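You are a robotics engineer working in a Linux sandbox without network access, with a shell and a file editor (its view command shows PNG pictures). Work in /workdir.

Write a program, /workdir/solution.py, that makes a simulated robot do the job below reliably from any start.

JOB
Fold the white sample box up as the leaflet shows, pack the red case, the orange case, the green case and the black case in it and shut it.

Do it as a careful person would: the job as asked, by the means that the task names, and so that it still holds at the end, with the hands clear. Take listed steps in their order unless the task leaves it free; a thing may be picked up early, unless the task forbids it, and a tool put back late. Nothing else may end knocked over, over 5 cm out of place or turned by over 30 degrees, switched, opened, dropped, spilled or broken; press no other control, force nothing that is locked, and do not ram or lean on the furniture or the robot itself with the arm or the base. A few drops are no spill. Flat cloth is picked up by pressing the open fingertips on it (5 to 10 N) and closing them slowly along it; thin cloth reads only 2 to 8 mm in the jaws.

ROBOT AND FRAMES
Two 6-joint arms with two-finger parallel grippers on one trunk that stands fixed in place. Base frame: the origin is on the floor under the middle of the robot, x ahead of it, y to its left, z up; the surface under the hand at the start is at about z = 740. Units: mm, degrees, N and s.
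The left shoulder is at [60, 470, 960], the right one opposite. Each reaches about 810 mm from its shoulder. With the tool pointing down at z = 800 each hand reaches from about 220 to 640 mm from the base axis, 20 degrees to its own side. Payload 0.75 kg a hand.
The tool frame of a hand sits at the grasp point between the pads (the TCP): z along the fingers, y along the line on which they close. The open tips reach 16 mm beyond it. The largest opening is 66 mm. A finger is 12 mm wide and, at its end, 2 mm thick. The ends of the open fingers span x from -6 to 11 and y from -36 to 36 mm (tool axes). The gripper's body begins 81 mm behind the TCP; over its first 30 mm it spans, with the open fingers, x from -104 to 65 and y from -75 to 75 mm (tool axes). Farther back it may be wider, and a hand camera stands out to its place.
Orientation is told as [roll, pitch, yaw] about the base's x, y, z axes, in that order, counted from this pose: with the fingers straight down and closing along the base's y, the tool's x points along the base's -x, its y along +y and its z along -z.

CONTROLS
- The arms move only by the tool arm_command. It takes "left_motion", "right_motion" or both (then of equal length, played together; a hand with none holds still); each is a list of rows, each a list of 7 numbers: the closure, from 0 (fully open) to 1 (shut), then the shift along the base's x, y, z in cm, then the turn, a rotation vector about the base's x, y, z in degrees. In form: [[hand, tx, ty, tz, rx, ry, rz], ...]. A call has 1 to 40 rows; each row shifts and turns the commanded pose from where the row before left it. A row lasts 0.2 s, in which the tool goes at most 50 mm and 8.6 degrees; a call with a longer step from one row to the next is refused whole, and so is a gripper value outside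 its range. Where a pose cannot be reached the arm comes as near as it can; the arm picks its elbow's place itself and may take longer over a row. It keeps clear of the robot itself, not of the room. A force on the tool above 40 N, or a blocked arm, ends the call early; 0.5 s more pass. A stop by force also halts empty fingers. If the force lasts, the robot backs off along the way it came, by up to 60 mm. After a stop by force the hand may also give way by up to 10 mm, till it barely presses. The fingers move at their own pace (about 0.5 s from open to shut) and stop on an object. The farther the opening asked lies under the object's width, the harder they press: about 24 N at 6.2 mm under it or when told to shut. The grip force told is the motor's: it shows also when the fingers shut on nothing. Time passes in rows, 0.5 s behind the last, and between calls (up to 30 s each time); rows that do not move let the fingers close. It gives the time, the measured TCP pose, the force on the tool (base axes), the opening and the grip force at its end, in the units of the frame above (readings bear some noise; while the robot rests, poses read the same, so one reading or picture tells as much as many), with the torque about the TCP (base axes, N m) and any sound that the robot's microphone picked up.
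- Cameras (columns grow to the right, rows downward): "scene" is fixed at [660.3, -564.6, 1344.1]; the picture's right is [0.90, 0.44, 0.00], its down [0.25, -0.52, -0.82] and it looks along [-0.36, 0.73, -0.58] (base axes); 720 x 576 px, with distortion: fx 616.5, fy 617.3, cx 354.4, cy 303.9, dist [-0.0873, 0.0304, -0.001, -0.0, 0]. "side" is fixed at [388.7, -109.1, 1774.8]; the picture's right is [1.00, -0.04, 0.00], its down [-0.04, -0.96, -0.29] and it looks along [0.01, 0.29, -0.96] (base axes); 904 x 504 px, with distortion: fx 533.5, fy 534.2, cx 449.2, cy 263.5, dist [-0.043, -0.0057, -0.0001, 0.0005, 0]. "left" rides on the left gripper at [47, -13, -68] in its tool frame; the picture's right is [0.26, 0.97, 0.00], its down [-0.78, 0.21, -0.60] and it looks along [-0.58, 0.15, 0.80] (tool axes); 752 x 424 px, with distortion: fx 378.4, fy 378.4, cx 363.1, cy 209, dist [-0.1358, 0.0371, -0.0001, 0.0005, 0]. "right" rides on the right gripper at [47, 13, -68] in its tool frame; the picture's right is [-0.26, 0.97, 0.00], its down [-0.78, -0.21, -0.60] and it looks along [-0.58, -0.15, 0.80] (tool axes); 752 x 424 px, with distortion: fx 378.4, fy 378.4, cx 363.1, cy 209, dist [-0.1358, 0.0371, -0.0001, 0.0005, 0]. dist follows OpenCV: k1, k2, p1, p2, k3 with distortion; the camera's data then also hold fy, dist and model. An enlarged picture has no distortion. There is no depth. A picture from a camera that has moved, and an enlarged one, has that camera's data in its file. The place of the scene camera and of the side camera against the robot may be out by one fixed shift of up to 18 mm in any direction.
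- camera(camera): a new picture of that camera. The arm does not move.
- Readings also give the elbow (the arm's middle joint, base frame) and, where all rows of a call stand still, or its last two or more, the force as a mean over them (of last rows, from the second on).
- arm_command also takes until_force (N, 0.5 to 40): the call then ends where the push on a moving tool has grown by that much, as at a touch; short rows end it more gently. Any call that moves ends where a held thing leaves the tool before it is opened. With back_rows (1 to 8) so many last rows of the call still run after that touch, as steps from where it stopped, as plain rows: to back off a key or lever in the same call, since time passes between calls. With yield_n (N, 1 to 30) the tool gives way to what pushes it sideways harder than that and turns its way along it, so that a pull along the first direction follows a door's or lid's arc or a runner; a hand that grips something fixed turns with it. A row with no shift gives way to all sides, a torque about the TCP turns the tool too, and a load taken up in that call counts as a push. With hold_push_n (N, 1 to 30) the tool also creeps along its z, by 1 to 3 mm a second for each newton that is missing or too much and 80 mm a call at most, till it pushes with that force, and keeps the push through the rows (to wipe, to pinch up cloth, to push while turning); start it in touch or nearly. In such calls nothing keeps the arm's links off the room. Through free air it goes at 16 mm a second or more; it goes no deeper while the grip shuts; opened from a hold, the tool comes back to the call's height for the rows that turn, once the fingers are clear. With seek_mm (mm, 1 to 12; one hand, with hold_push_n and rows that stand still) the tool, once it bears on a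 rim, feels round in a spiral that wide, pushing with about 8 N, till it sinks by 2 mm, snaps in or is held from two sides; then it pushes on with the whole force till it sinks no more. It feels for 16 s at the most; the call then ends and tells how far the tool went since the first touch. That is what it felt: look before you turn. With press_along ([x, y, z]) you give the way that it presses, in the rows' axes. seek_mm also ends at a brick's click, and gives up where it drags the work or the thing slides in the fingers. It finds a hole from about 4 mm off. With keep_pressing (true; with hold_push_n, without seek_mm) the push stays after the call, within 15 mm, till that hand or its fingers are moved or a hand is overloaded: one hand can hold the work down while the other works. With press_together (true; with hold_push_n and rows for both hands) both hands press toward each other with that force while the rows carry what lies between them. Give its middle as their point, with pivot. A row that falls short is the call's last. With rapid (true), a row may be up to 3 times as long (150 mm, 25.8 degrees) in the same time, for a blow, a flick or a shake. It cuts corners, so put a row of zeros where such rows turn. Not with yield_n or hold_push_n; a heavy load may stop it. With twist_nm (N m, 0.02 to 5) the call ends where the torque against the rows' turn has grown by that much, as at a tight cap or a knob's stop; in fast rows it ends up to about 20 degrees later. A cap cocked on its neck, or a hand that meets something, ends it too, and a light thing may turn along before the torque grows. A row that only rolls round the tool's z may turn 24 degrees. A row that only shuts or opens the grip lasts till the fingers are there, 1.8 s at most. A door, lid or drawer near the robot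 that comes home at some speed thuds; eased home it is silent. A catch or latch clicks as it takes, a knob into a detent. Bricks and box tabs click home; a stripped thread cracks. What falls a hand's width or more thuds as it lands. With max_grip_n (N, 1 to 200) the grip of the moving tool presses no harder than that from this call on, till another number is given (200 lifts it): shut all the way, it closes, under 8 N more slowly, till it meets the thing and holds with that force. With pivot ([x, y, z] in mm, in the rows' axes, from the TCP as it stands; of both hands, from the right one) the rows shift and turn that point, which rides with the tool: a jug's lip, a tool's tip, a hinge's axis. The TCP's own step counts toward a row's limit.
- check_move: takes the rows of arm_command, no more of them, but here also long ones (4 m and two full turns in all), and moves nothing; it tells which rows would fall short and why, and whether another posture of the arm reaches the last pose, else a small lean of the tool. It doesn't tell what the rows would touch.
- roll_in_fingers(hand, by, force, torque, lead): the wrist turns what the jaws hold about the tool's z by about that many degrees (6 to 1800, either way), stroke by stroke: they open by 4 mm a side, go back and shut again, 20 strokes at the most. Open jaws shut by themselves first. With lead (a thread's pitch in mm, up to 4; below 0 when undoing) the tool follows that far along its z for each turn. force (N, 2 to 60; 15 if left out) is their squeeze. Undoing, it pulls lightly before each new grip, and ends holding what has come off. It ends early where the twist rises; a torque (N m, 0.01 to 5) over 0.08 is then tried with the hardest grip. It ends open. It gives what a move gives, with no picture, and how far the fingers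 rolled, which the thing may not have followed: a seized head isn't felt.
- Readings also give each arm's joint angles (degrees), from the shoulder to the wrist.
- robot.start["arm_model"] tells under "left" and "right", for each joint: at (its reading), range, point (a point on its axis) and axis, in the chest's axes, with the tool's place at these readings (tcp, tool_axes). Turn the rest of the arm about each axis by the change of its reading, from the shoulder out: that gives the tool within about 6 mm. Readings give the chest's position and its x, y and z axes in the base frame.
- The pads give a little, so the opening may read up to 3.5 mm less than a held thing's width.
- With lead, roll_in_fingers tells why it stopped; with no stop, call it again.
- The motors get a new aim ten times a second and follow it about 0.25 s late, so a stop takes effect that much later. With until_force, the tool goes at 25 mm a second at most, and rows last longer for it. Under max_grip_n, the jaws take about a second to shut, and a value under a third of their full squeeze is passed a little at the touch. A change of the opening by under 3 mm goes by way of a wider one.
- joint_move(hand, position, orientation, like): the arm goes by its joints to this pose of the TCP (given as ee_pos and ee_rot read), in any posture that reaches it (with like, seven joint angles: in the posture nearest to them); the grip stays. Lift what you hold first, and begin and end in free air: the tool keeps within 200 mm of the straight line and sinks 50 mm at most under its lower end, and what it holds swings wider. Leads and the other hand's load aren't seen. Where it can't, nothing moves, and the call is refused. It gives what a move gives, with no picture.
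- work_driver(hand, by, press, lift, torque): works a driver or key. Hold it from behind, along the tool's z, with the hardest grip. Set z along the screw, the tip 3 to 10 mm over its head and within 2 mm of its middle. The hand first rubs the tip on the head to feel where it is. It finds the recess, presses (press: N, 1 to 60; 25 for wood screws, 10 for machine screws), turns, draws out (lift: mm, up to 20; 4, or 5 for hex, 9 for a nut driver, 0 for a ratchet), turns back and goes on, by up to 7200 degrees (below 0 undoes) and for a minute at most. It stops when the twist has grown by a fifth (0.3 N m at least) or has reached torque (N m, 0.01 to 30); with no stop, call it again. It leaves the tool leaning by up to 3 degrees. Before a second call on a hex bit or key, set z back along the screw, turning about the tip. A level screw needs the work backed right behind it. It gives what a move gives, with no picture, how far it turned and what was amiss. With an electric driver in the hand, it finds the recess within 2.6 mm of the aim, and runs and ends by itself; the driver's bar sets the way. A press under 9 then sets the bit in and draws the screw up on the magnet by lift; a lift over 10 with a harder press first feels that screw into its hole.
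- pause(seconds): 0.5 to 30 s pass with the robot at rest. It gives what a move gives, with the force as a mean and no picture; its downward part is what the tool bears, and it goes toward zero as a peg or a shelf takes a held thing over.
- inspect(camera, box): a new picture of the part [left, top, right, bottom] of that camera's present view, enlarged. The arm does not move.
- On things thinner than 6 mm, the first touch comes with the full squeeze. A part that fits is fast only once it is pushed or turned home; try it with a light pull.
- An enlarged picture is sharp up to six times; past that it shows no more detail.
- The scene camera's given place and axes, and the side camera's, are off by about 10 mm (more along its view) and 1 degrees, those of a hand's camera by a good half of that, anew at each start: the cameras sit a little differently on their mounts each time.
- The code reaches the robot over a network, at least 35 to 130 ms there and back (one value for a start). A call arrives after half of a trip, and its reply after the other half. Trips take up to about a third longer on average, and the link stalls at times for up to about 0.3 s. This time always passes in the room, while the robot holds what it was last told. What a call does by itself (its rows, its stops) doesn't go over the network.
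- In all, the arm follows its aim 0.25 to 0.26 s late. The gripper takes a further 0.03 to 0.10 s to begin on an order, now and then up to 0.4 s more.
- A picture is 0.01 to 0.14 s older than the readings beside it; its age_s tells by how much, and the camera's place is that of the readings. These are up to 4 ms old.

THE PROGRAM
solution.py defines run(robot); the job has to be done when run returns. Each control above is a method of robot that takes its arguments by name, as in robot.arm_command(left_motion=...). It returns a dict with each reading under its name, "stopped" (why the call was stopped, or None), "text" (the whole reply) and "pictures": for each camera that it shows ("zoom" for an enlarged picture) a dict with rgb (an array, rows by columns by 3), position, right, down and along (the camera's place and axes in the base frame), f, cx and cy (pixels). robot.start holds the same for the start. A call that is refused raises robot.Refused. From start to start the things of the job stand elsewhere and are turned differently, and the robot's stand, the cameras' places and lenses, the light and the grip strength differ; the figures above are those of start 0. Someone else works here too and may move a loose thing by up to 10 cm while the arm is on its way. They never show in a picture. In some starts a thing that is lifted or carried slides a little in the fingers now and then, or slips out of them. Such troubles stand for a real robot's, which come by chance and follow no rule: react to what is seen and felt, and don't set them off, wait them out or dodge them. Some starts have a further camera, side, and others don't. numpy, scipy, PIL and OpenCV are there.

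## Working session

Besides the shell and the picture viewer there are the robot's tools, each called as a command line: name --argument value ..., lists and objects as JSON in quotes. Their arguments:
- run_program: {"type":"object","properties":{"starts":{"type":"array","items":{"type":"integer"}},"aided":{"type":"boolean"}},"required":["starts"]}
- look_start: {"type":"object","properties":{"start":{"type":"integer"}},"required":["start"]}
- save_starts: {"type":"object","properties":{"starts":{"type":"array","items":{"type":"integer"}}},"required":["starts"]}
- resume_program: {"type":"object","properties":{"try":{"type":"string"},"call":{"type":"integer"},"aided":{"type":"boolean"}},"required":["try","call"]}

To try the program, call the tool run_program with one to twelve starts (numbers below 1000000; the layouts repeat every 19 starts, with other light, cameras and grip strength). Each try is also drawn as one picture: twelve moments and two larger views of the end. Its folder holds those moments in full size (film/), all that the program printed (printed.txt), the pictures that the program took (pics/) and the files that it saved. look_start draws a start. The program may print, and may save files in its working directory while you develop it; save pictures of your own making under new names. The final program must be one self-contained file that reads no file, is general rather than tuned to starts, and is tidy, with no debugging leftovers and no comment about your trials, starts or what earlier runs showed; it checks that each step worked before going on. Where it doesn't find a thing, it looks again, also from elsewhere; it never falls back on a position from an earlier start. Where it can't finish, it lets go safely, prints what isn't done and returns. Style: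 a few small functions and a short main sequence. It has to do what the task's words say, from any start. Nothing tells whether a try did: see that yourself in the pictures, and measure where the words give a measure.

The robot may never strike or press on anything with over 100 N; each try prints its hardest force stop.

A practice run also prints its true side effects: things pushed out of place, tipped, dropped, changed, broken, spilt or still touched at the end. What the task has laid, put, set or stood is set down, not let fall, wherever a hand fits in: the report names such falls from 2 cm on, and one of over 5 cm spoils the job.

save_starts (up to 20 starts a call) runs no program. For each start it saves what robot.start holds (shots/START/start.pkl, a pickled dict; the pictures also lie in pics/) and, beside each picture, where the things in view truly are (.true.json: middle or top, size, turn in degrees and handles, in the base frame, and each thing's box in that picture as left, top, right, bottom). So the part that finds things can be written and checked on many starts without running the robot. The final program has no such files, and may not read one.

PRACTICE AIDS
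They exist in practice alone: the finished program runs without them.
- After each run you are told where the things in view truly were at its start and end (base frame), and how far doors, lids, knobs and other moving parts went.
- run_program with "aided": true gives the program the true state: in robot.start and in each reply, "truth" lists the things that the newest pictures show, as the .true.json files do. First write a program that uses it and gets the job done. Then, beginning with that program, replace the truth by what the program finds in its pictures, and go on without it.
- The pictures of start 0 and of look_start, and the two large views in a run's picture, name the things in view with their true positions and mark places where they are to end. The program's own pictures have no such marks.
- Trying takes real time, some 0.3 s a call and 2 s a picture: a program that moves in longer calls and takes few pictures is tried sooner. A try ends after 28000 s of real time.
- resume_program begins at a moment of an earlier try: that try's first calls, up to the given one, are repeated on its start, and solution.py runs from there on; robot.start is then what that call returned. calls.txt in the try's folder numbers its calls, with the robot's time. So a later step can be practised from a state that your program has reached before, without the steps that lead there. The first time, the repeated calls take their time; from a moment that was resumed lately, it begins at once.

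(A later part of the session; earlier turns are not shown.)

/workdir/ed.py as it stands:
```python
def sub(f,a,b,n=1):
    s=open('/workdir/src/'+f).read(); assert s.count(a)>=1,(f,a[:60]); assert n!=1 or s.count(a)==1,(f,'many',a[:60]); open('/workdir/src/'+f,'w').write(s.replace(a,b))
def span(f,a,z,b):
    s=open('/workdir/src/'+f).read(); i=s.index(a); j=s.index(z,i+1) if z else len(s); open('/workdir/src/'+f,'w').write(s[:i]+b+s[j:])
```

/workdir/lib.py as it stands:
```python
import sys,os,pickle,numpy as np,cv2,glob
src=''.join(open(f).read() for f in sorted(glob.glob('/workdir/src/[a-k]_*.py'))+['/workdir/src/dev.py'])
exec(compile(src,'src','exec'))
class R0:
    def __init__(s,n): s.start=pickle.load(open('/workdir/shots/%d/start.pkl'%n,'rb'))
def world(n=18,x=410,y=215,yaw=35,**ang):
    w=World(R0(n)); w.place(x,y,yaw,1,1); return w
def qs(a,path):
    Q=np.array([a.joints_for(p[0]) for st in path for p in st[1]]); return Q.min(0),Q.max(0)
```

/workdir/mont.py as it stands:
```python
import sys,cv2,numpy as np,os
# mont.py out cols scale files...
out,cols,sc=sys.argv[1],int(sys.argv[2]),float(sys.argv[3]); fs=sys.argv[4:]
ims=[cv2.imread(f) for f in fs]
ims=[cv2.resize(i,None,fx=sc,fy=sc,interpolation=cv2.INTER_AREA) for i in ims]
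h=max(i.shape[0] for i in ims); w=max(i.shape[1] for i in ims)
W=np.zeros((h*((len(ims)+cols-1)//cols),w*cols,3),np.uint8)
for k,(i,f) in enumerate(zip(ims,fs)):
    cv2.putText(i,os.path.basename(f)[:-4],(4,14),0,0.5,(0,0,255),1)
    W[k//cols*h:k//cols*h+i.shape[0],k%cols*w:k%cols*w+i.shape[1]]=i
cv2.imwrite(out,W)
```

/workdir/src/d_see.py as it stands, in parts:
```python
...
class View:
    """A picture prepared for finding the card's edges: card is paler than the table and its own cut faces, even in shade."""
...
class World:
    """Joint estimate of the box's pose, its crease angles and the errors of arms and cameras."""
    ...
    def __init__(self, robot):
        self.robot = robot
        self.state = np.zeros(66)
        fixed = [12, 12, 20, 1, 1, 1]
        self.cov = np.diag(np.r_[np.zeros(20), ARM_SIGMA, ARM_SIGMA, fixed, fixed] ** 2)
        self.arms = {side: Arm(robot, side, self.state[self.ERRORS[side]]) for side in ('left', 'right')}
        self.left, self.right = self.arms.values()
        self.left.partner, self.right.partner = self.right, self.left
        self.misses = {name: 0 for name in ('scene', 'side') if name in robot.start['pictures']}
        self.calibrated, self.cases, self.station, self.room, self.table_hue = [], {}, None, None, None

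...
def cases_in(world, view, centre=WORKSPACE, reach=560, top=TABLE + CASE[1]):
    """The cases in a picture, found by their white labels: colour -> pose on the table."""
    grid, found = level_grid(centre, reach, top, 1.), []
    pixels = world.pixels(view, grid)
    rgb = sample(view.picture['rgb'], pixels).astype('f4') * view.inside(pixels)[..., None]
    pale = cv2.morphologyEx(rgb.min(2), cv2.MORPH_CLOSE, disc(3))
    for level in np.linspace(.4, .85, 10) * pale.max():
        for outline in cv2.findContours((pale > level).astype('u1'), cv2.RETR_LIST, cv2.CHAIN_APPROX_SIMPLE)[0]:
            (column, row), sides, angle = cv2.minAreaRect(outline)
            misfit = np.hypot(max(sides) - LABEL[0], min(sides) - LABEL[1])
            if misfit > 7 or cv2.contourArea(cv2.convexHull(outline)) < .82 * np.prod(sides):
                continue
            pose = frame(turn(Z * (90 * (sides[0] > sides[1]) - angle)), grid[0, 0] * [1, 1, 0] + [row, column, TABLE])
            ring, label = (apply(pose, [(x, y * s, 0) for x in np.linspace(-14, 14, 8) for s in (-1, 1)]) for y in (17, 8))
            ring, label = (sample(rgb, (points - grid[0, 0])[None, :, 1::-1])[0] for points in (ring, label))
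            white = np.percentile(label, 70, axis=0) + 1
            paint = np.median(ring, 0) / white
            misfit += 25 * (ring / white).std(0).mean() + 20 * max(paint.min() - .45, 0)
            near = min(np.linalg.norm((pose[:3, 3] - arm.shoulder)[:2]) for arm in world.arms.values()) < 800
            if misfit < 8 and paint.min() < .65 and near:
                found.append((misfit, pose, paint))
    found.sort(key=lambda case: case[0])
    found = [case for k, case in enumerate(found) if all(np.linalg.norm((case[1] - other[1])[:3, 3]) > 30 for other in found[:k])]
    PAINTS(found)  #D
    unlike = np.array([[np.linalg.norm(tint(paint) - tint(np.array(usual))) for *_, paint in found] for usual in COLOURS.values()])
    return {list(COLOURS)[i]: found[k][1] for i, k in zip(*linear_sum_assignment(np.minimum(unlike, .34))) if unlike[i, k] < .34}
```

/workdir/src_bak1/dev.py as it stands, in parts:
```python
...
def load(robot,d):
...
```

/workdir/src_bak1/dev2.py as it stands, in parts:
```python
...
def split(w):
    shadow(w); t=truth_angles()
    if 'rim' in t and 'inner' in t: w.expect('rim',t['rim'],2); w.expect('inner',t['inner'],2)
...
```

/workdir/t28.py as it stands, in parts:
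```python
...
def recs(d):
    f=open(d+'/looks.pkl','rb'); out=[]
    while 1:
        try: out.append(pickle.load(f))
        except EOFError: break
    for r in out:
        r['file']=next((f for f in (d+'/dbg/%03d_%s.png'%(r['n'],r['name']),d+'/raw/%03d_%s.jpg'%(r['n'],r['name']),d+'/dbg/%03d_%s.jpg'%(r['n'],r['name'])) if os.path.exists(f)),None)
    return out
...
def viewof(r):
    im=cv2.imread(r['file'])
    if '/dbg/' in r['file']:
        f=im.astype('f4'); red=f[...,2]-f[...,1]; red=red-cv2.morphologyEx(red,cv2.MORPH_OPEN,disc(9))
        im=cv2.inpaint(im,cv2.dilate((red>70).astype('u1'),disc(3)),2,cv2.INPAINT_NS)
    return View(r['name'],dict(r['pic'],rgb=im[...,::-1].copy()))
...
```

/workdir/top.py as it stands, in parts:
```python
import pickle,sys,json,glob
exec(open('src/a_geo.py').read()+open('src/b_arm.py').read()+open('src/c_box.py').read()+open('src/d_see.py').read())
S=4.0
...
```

View /workdir/runs/075_start92/film.png

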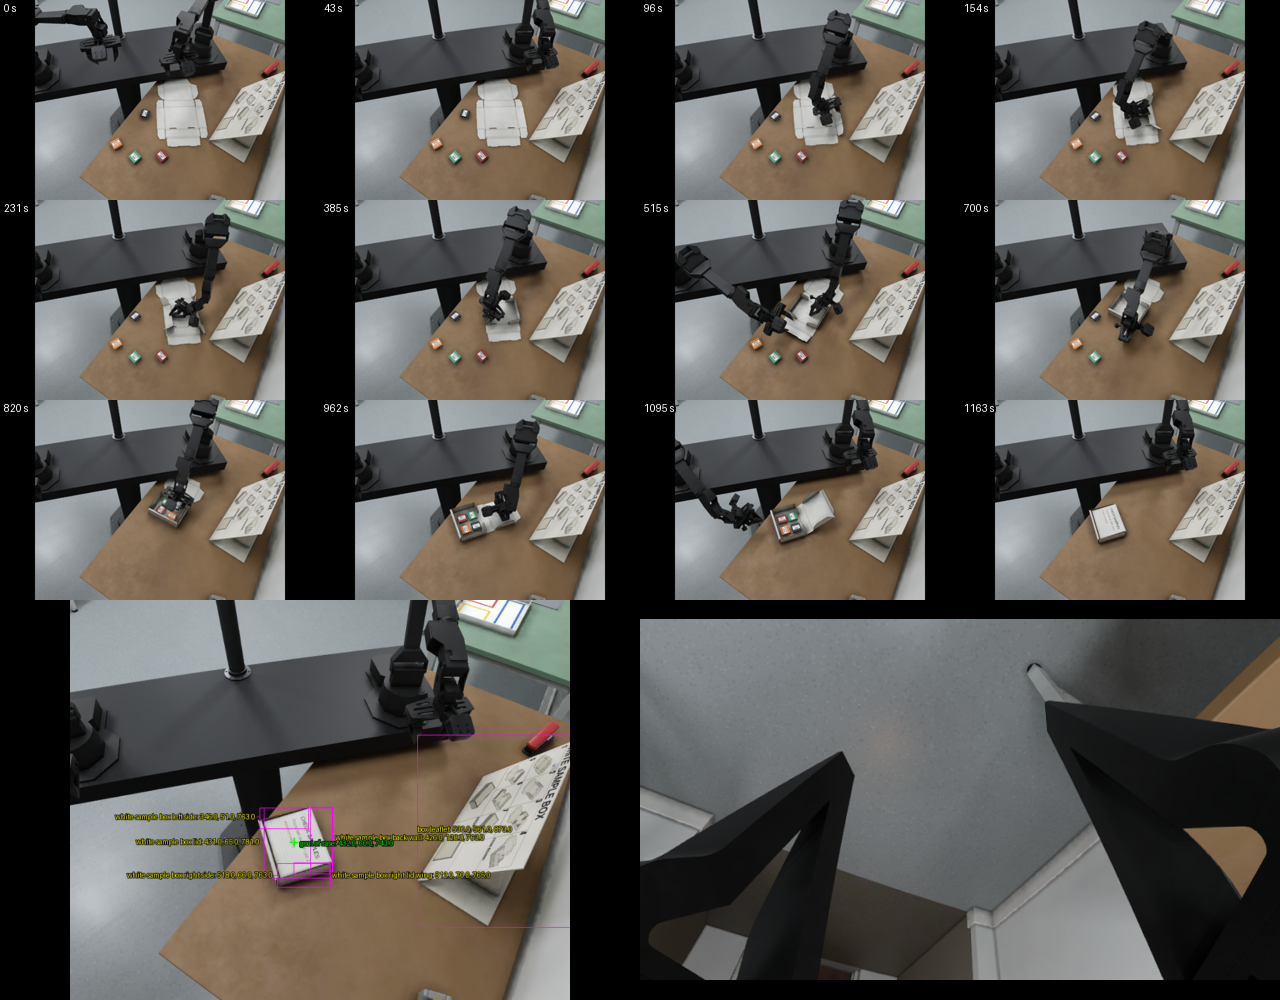

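```bash
cd /workdir && for n in 110 101 77; do echo == $n; grep -E '\] (roll|pr tip|ps tip|pp tip|snap p[rspz]|press)|click|middle' runs/075_start$n/log.txt | sed 's/s+=.. //; s/s-=.. //; s/be[+-]=.. //g; s/T(.*t[0-9]*) //' | cut -c1-120; done
```

```text
== 110
[251 563s] snap pz fe+=83 fe-=84 F=47 rim=29
[254 570s] roll 2.5 -1 30 [45.1 76.5]
[262 586s] pr tip [-40.5 -73.1   7.2] err [-2.5 -7.1 -2.3] f [ 5.  3. 11.] w 8.1 31.9
[264 586s] snap pr fe+=90 fe-=90 F=90 rim=63 in=117
[265 589s] ps tip [-40.1 -70.8   6.6] err [-2.1 -6.3 -2.9] f [3. 1. 8.] w 13.0 1.7
[267 589s] snap ps fe+=90 fe-=90 F=90 rim=58 in=115
[269 592s]   middle 2.8
[269 592s] press 3.9 -1 14 [45.1 76.5]
[274 600s] pp tip [ 57.7 -69.1  42.7] err [-2.3  0.7  0.7] f [ 5. -6. 21.] w 0.0 24.1
[276 600s] snap pp fe+=90 fe-=90 F=90 rim=58 in=116
[277 607s] ps tip [-41.1 -68.4   5.8] err [-3.1 -3.9 -3.7] f [-1. -6.  3.] w 12.6 0.1
[279 607s] snap ps fe+=90 fe-=90 F=90 rim=57 in=117
[280 614s] ps tip [-41.  -67.6   5.7] err [-3.  -3.1 -3.8] f [1. 2. 7.] w 13.1 0.6
[282 614s] snap ps fe+=90 fe-=90 F=90 rim=56 in=118
[283 622s] ps tip [-40.7 -67.4   5.5] err [-2.7 -2.9 -4. ] f [-0. -3.  6.] w 13.3 2.2
[285 622s] snap ps fe+=90 fe-=90 F=90 rim=56 in=118
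[299 636s] snap pz fe+=83 fe-=84 F=52 rim=34 in=71
[302 643s] roll 2.5 -1 30 [ 51.1 157.9]
[310 660s] pr tip [-41.2 -64.    9.4] err [-3.2  2.  -0.1] f [-8. -9. 15.] w 36.7 30.5
[312 660s] snap pr fe+=99 fe-=99 F=75 rim=8 in=115
[325 678s] snap pz fe+=83 fe-=84 F=52 rim=21 in=71
[337 694s] roll 2.5 -1 30 [ 49.4 144.3]
[345 710s] pr tip [-44.4 -69.1   3.7] err [-6.4 -3.1 -5.8] f [-4. -2.  8.] w 8.3 31.1
[347 710s] snap pr fe+=90 fe-=90 F=91 rim=57 in=122
[348 713s] ps tip [-42.9 -66.6   4.3] err [-4.9 -2.1 -5.2] f [ -5. -11.   7.] w 14.2 9.7
[350 713s] snap ps fe+=90 fe-=90 F=91 rim=51 in=122
[352 717s]   middle -1.4
[352 717s] press 3.9 -1 14 [ 49.3 131. ]
[355 723s] pp tip [ 61.  -65.2  42.7] err [1.  0.4 0.7] f [ 15. -12.  20.] w 0.0 25.4
[357 723s] snap pp fe+=90 fe-=90 F=91 rim=54 in=120
[358 730s] ps tip [-41.7 -62.3   4.3] err [-3.7  2.2 -5.2] f [-1. -3.  4.] w 13.4 2.2
[360 730s] snap ps fe+=90 fe-=90 F=91 rim=55 in=119
[361 738s] ps tip [-41.1 -61.1   4.7] err [-3.1  3.4 -4.8] f [-0.  2.  5.] w 13.1 0.7
[363 738s] snap ps fe+=90 fe-=90 F=91 rim=55 in=119
[364 741s] ps tip [-40.7 -62.3   4.4] err [-2.8  2.2 -5.1] f [ 1. -1.  4.] w 12.0 3.8
[366 741s] snap ps fe+=90 fe-=90 F=90 rim=54 in=121
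[379 756s] snap pz fe+=83 fe-=84 F=52 rim=31 in=72
[391 772s] roll 2.5 -1 30 [ 51.3 156.2]
[399 788s] pr tip [-43.9 -69.    4.4] err [-5.9 -3.  -5.1] f [-3. -2. 12.] w 8.5 28.3
[401 788s] snap pr fe+=90 fe-=90 F=91 rim=58 in=121
[402 790s] ps tip [-43.  -67.8   4.7] err [-5.  -3.3 -4.8] f [ -6. -13.   8.] w 13.8 4.0
[404 790s] snap ps fe+=90 fe-=90 F=90 rim=54 in=119
[406 794s]   middle -0.2
[406 794s] press 4.0 -1 8 [ 52.  159.3]
[412 802s] pp tip [ 59.7 -65.9  45.9] err [-0.3  0.8  3.9] f [-10.   8.  21.] w 0.0 25.0
[414 802s] snap pp fe+=90 fe-=90 F=90 rim=70 in=104
[415 806s]    !! heard: click, click
[415 806s] ps tip [-40.9 -67.7   4.5] err [-2.9 -3.2 -5. ] f [ 1. -2.  8.] w 12.6 0.0
[417 806s] snap ps fe+=90 fe-=90 F=90 rim=81 in=98
[431 820s] snap pz fe+=90 fe-=90 F=89 rim=81 in=98
== 101
[238 516s] snap pz fe+=83 fe-=86 F=47 rim=28 in=1
[241 522s] roll 2.5 -1 30 [44.7 75.5]
[248 538s] pr tip [-40.9 -58.2  11.9] err [-2.9  7.8  2.4] f [ 0. 16. 11.] w 21.7 23.7
[250 538s] snap pr fe+=90 fe-=90 F=89 rim=97 in=61
[263 556s] snap pz fe+=86 fe-=86 F=51 rim=56 in=34
[266 563s] roll 2.5 -1 30 [ 49.3 143. ]
[272 579s] pr tip [-43.8 -60.7   7.8] err [-5.8  5.3 -1.7] f [-2. 12. 12.] w 16.6 18.3
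[274 579s] snap pr fe+=90 fe-=90 F=90 rim=72 in=98
[289 597s] snap pz fe+=90 fe-=90 F=89 rim=80 in=99
[298 607s]   middle -3.0
[298 607s] press 4.0 -1 8 [ 91.3 269.5]
[301 612s]    !! heard: click, click
[301 612s] pp tip [ 60.2 -63.2  43.3] err [0.2 0.8 1.3] f [11. -9. 25.] w 0.0 22.4
[303 612s] snap pp fe+=90 fe-=90 F=90 rim=95 in=84
[309 615s] snap pz fe+=90 fe-=90 F=89 rim=95 in=84
== 77
[274 554s] snap pz fe+=84 fe-=85 F=50 rim=28
[277 560s] roll -0.42272144471174755 -1 30 [49.1 78.3]
[283 574s] pr tip [-42.2 -59.9  10.2] err [-4.2  6.1  0.7] f [ 1. 18. 11.] w 22.0 24.8
[285 574s] snap pr fe+=90 fe-=90 F=88 rim=93 in=66
[298 592s] snap pz fe+=84 fe-=86 F=52 rim=55 in=46
[301 598s] roll -0.5638641622844851 -1 30 [ 52.8 155.2]
[309 615s] pr tip [-43.1 -64.5   5.4] err [-5.1  1.5 -4.1] f [ 4. 19.  8.] w 8.8 26.2
[311 615s] snap pr fe+=90 fe-=90 F=90 rim=71 in=109
[312 618s] ps tip [-40.3 -66.8   4.5] err [-2.3 -2.3 -5. ] f [ -7. -15.   3.] w 13.5 2.6
[314 618s] snap ps fe+=90 fe-=90 F=90 rim=70 in=108
[316 621s]   middle -1.2
[316 621s] press 4.0 1 8 [ 52.3 152.5]
[321 629s] pp tip [ 60.2 -64.4  47.4] err [0.2 1.4 5.4] f [-3.  1. 27.] w 0.2 25.6
[323 629s] snap pp fe+=90 fe-=90 F=90 rim=71 in=107
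[324 631s]    !! heard: click, click
[324 631s] ps tip [-37.6 -68.6   4.5] err [ 0.4 -4.1 -5. ] f [ -4. -10.   3.] w 12.7 0.1
[326 631s] snap ps fe+=90 fe-=90 F=90 rim=91 in=88
[337 643s] snap pz fe+=90 fe-=90 F=89 rim=91 in=88
```

```bash
cd /workdir && for d in runs/075_*; do grep -v -E '!!|adrift|reset' $d/log.txt | grep -B1 -A2 'FAIL the left' | grep -v -- '^--' | sed 's/(left hand).*//; s/E(.*| //' | cut -c1-130 | awk 'NR%4!=3'; done; grep -h ' sweep' runs/075_*/log.txt
```

```text
[137 313s] ear back ear- (55, 155)
[141 326s] FAIL the left arm was stopped in row 30 
[145 329s] look left 0.74 T(371 197 742 y15 t0) s+=75 s-=75 fe+=83 be+=87 be-=76
[530 952s]   sweep [  2.6 -31.1   1.1] 16.4 0.0 d -39
[532 966s] FAIL the left arm was stopped in row 13 
[536 968s] look left 0.63 T(416 61 741 y7 t0) s+=90 s-=90 fe-=90 be+=85 be-=74 w+=94 w-=90
[127 272s] ear front ear+ (55, 149)
[133 292s] FAIL the left arm was stopped in row 18 
[137 295s] look left 0.77 T(370 219 741 y148 t0) s+=77 s-=82 fe+=83 be+=-9 in=1
[688 1242s]   sweep [  1.9 -31.2   1. ] 13.7 0.1 d -39
[690 1256s] FAIL the left arm was stopped in row 14 
[695 1262s] fold flap 0 1
[414 798s]   part 68 [  1.9 -19.7   2.6] w 44.0/50.4 sq 7
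[416 800s] FAIL the left arm was stopped in row 3 
[421 806s] fold wing- 35 -1
[435 842s]   sweep [  1.4 -33.    1.9] 13.4 0.1 d -39
[437 855s] FAIL the left arm was stopped in row 14 
[442 861s] fold flap 0 1
[530 929s]   part 66 [  0.9 -17.2   2.3] w 42.3/49.7 sq 8
[532 932s] FAIL the left arm was stopped in row 3 
[536 934s] look left 0.38 T(426 62 741 y6 t0) s+=89 s-=90 fe-=90 be+=72 be-=85 w+=94 w-=31
[128 290s] ear back ear+ (55, 155)
[134 310s] FAIL the left arm was stopped in row 19 
[138 312s] look scene 0.66 T(386 256 741 y65 t0) s+=75 s-=90 fe+=83 be+=88 be-=-29
[160 348s] ear back ear- (55, 155)
[166 367s] FAIL the left arm was stopped in row 19 
[172 372s] look left 0.83 T(402 249 741 y80 t0) s+=88 s-=80 fe-=-28 be+=87 be-=88
[526 921s]   part 72 [  2.3 -21.9   2.8] w 44.5/52.0 sq 6
[528 923s] FAIL the left arm was stopped in row 3 
[534 929s] look left 0.75 T(431 61 741 y7 t0) s-=90 fe-=90 be+=85 be-=87 rim=93 w+=92 w-=33
[548 962s]   sweep [  2.8 -28.9   0.6] 14.0 0.0 d -39
[550 976s] FAIL the left arm was stopped in row 14 
[554 979s] look left 0.64 T(433 63 741 y6 t0) s+=90 s-=90 fe-=90 be+=85 be-=87 w+=92 w-=95
[452 838s]   sweep [  2.  -32.    1.1] 14.2 0.0 d -39
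[454 852s] FAIL the left arm was stopped in row 13 
[458 854s] look left 0.63 T(434 59 742 y7 t0) s+=89 s-=89 fe-=90 be+=81 be-=87 w+=92 w-=88
[473 862s]   sweep [  1.  -33.3   1.2] 13.5 0.1 d -39
[475 876s] FAIL the left arm was stopped in row 14 
[480 882s] fold flap 0 1
[31 59s]   at [-0.  -0.7 -1.1 -0.2  0.1 -0.3]
[32 60s] FAIL the left arm was stopped in row 1 
[39 66s] look left 0.00 T(380 201 741 y61 t0) 
[171 367s] ear back ear- (55, 155)
[177 386s] FAIL the left arm was stopped in row 18 
[181 389s] look left 0.72 T(388 194 741 y52 t0) s+=77 s-=80 fe+=83 fe-=-24 be+=86 be-=87
[502 886s]   sweep [ -2.8 -38.6   1.6] 14.5 0.0 d -39
[530 952s]   sweep [  2.6 -31.1   1.1] 16.4 0.0 d -39
[649 1146s]   sweep [ -0.9 -39.3   1.7] 15.1 0.1 d -39
[688 1242s]   sweep [  1.9 -31.2   1. ] 13.7 0.1 d -39
[395 748s]   sweep [ -1.4 -38.6   2.3] 14.2 0.1 d -39
[435 842s]   sweep [  1.4 -33.    1.9] 13.4 0.1 d -39
[519 897s]   sweep [ -0.5 -38.9   1.1] 15.2 0.0 d -39
[555 975s]   sweep [  1.1 -32.8   3.1] 16.7 0.2 d -39
[516 892s]   sweep [ -2.6 -39.    1.7] 16.4 0.2 d -39
[548 962s]   sweep [  2.8 -28.9   0.6] 14.0 0.0 d -39
[424 773s]   sweep [ -2.4 -39.4   1.3] 15.2 0.0 d -39
[452 838s]   sweep [  2.  -32.    1.1] 14.2 0.0 d -39
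[445 789s]   sweep [  0.  -39.2   1.7] 15.1 0.0 d -39
[473 862s]   sweep [  1.  -33.3   1.2] 13.5 0.1 d -39
[506 872s]   sweep [ -0.6 -38.4   2.6] 14.6 0.0 d -39
[547 962s]   sweep [  0.6 -32.4   1.7] 16.9 0.0 d -39
```

```bash
cd /workdir && ls runs/075_start110/dbg | grep pp; python3 mont.py v/m.png 2 1.1 runs/075_start110/dbg/{275_zpp,276_ypp,356_zpp,357_ypp}.jpg; grep -E 'calibrated|snap p[rp]|look right' runs/075_start110/log.txt | cut -c1-130
```

```text
275_zpp.jpg
276_ypp.jpg
356_zpp.jpg
357_ypp.jpg
413_zpp.jpg
414_ypp.jpg
[13 22s] calibrated 5 [-0.   0.5 -0.4 -2.6 -1.6  3.2  0.   0.   0.2 -0.4  2.9  2.5 -5.2  1.2 -0.2  0.8 -0.4]
[223 503s] look right 0.76 E(375 36 y44)  | T(356 48 742 y45 t0) s+=85 s-=83 fe+=82 fe-=84 be+=84 be-=87 rim=15 in=-1
[225 506s] look right 0.67 E(376 39 y45)  | T(356 48 742 y45 t0) s+=85 s-=83 fe+=82 fe-=84 be+=84 be-=87 rim=15 in=-1
[227 511s] look right 0.77 E(376 41 y45)  | T(356 48 742 y45 t0) s+=85 s-=83 fe+=82 fe-=84 be+=84 be-=87
[229 514s] look right 0.76 E(376 42 y45)  | T(356 48 742 y45 t0) s+=85 s-=83 fe+=82 fe-=84 be+=84 be-=87 rim=15 in=-1
[231 517s] look right 0.62 E(376 42 y44)  | T(356 48 742 y45 t0) s+=85 s-=83 fe+=82 fe-=84 be+=84 be-=87 rim=15 in=-1
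[231 517s] calibrated 5 [ 0.2  0.6 -0.9 -3.4 -3.3 -1.1  0.  -0.  -0.2  0.1  1.5  4.7 -2.7 -0.6 -0.2 -0.  -0.5]
[237 531s] look right 0.77 E(377 40 y45) be+~84 | T(356 48 741 y45 t0) s+=89 s-=83 fe+=82 fe-=84 be+=89 be-=87 rim=15 in=-1
[256 573s] look right 0.40 E(360 56 y44)  | T(352 50 741 y45 t0) s+=85 s-=82 fe+=83 fe-=84 be+=83 be-=87 F=47 rim=29
[264 586s] snap pr T(352 51 741 y44 t0) s+=88 s-=88 fe+=90 fe-=90 be+=82 be-=87 F=90 rim=63 in=117
[276 600s] snap pp T(346 53 741 y46 t0) s+=88 s-=88 fe+=90 fe-=90 be+=77 be-=86 F=90 rim=58 in=116
[304 646s] look right 0.86 E(355 54 y45) fe+~93 | T(344 52 741 y46 t0) s+=84 s-=83 fe+=83 fe-=84 be+=77 be-=86 F=52 rim=34 in=71
[312 660s] snap pr T(344 54 741 y45 t0) s+=92 s-=92 fe+=99 fe-=99 be+=77 be-=86 F=75 rim=8 in=115
[339 697s] look right 0.86 E(364 45 y45) rim~34 in~61 | T(351 43 741 y44 t0) s+=84 s-=82 fe+=83 fe-=84 be+=77 be-=86 F=51 rim=21 i
[347 710s] snap pr T(352 44 741 y45 t0) s+=87 s-=87 fe+=90 fe-=90 be+=77 be-=86 F=91 rim=57 in=122
[357 723s] snap pp T(347 47 741 y48 t0) s+=88 s-=88 fe+=90 fe-=90 be+=75 be-=86 F=91 rim=54 in=120
[393 775s] look right 0.91 E(364 45 y44)  | T(352 42 741 y44 t0) s+=84 s-=83 fe+=83 fe-=84 be+=75 be-=86 F=52 rim=31 in=72
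[401 788s] snap pr T(352 45 741 y44 t0) s+=87 s-=87 fe+=90 fe-=90 be+=75 be-=86 F=91 rim=58 in=121
[414 802s] snap pp T(352 46 742 y45 t0) s+=88 s-=88 fe+=90 fe-=90 be+=75 be-=86 F=90 rim=70 in=104
[741 1366s] look right 0.38 E(423 40 y4) be+~74 | T(414 43 741 y5 t0) s+=88 s-=89 fe+=90 fe-=90 be+=84 be-=87 F=90 rim=77 in=102 f
```

View /workdir/v/m.png

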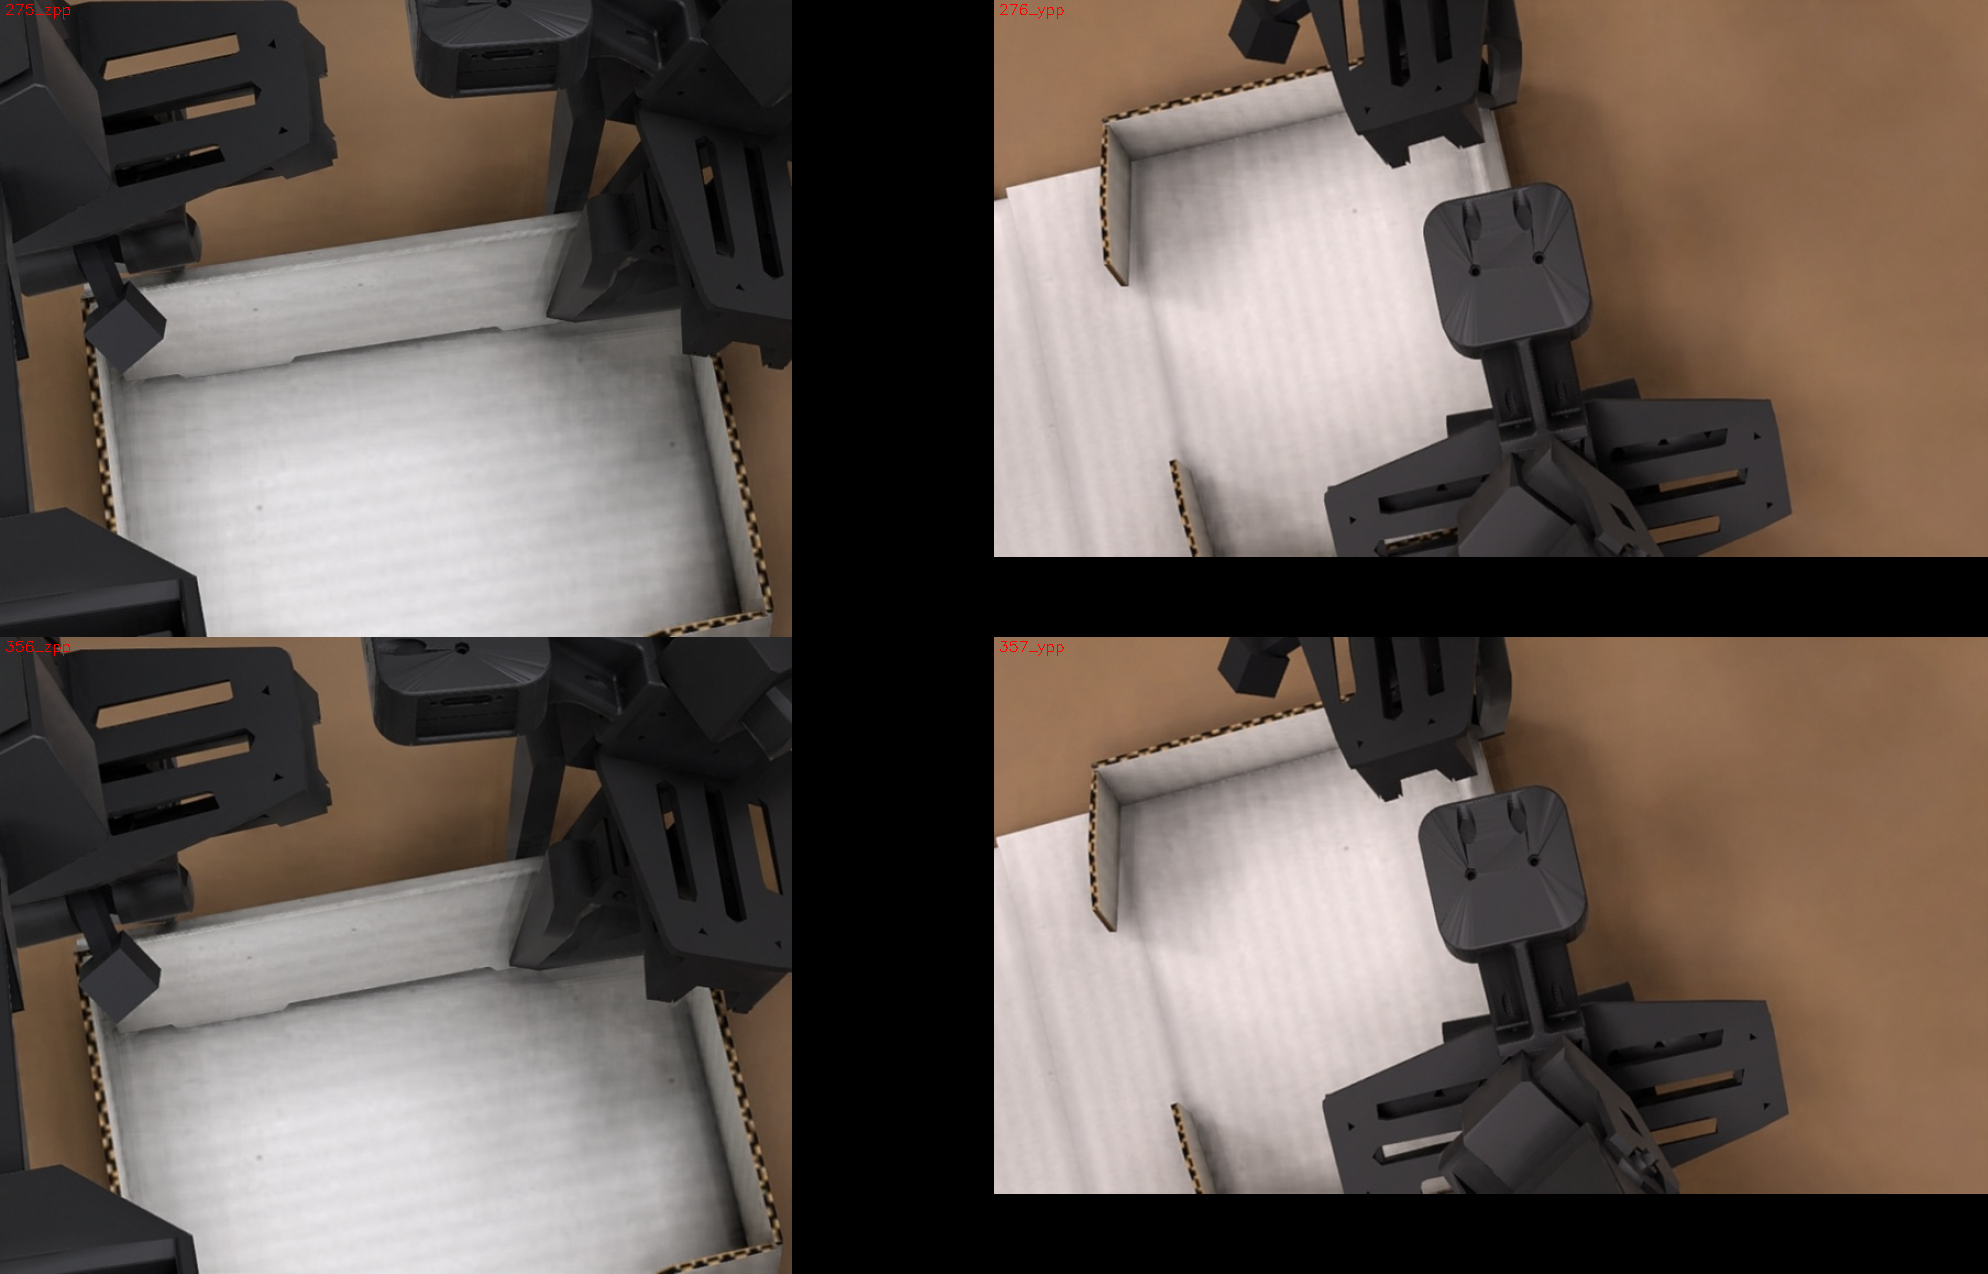

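```bash
cd /workdir && export OMP_NUM_THREADS=1 OPENBLAS_NUM_THREADS=1; python3 - <<'E'
from ed import *
sub('d_see.py',"found.append((misfit, pose, paint))","found.append((misfit, pose, (white.min() / pale.max(), white[2] / white[0]), paint))")
E
cat > t37.py <<'E'
from lib import *
import json,lib,t28
def rep(tag,w,v,allc):
    got=cases_in(w,v)
    for k,g in got.items():
        f=[f for f in lib.LASTP if f[1] is g][0]; ok=any(np.linalg.norm(g[:2,3]-t[:2])<80 for t in allc)
        if k=='black' or not ok: print(tag,k,'ok' if ok else 'FALSE',g[:2,3].round(),'%.1f'%f[0],'%.2f %.2f'%f[2],'%.2f'%f[3].max())
def cs(n): return [t['centre'] for m in (n%19,[k for k in range(76,95) if k%19==n%19][0]) for f in glob.glob('shots/%d/pics/000_*.true.json'%m) for t in json.load(open(f))['things'] if t['name']=='case']
for a in sys.argv[1:]:
    if a.isdigit():
        r=R0(int(a)); w=World(r)
        for c,p in r.start['pictures'].items(): rep(a+c,w,View(c,p),cs(int(a)))
    else:
        w=World(R0(0))
        for r in t28.recs(a)[:9]:
            w.state[:]=r['out']; rep(a[-4:]+r['name'],w,View(r['name'],t28.viewof(r).picture),cs(int(a.split('start')[1])))
E
(timeout 280 python3 t37.py $(seq 0 18) runs/075_*> /tmp/a.txt) & timeout 280 python3 t37.py $(seq 75 94) > /tmp/b.txt; wait; grep -h FALSE /tmp/a.txt /tmp/b.txt; echo; grep -h ' ok ' /tmp/a.txt /tmp/b.txt | awk '{print $NF,$0}' | sort -n | tail -6;echo;  grep -h ' ok ' /tmp/a.txt /tmp/b.txt | awk '{print $(NF-2),$0}' | sort -n | head -5
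```

```text
t110side black FALSE [ 795. -479.] 3.2 0.53 0.67 0.57

0.41 rt98left black ok [ 575. -200.] 3.1 0.72 0.87 0.41
0.42 13side black ok [ 422. -257.] 3.5 0.97 0.93 0.42
0.42 77side black ok [ 306. -376.] 2.9 0.95 0.97 0.42
0.42 78scene black ok [616. -33.] 3.0 1.00 0.99 0.42
0.43 rt94left black ok [421. -48.] 3.6 0.77 0.94 0.43
0.46 5scene black ok [343.  42.] 3.1 0.94 0.98 0.46

0.72 rt98left black ok [ 575. -200.] 3.1 0.72 0.87 0.41
0.73 t110left black ok [ 354. -407.] 2.8 0.73 0.94 0.28
0.77 rt94left black ok [421. -48.] 3.6 0.77 0.94 0.43
0.78 rt98left black ok [ 585. -185.] 2.7 0.78 0.88 0.32
0.81 rt97left black ok [578. -42.] 2.2 0.81 0.95 0.33
```

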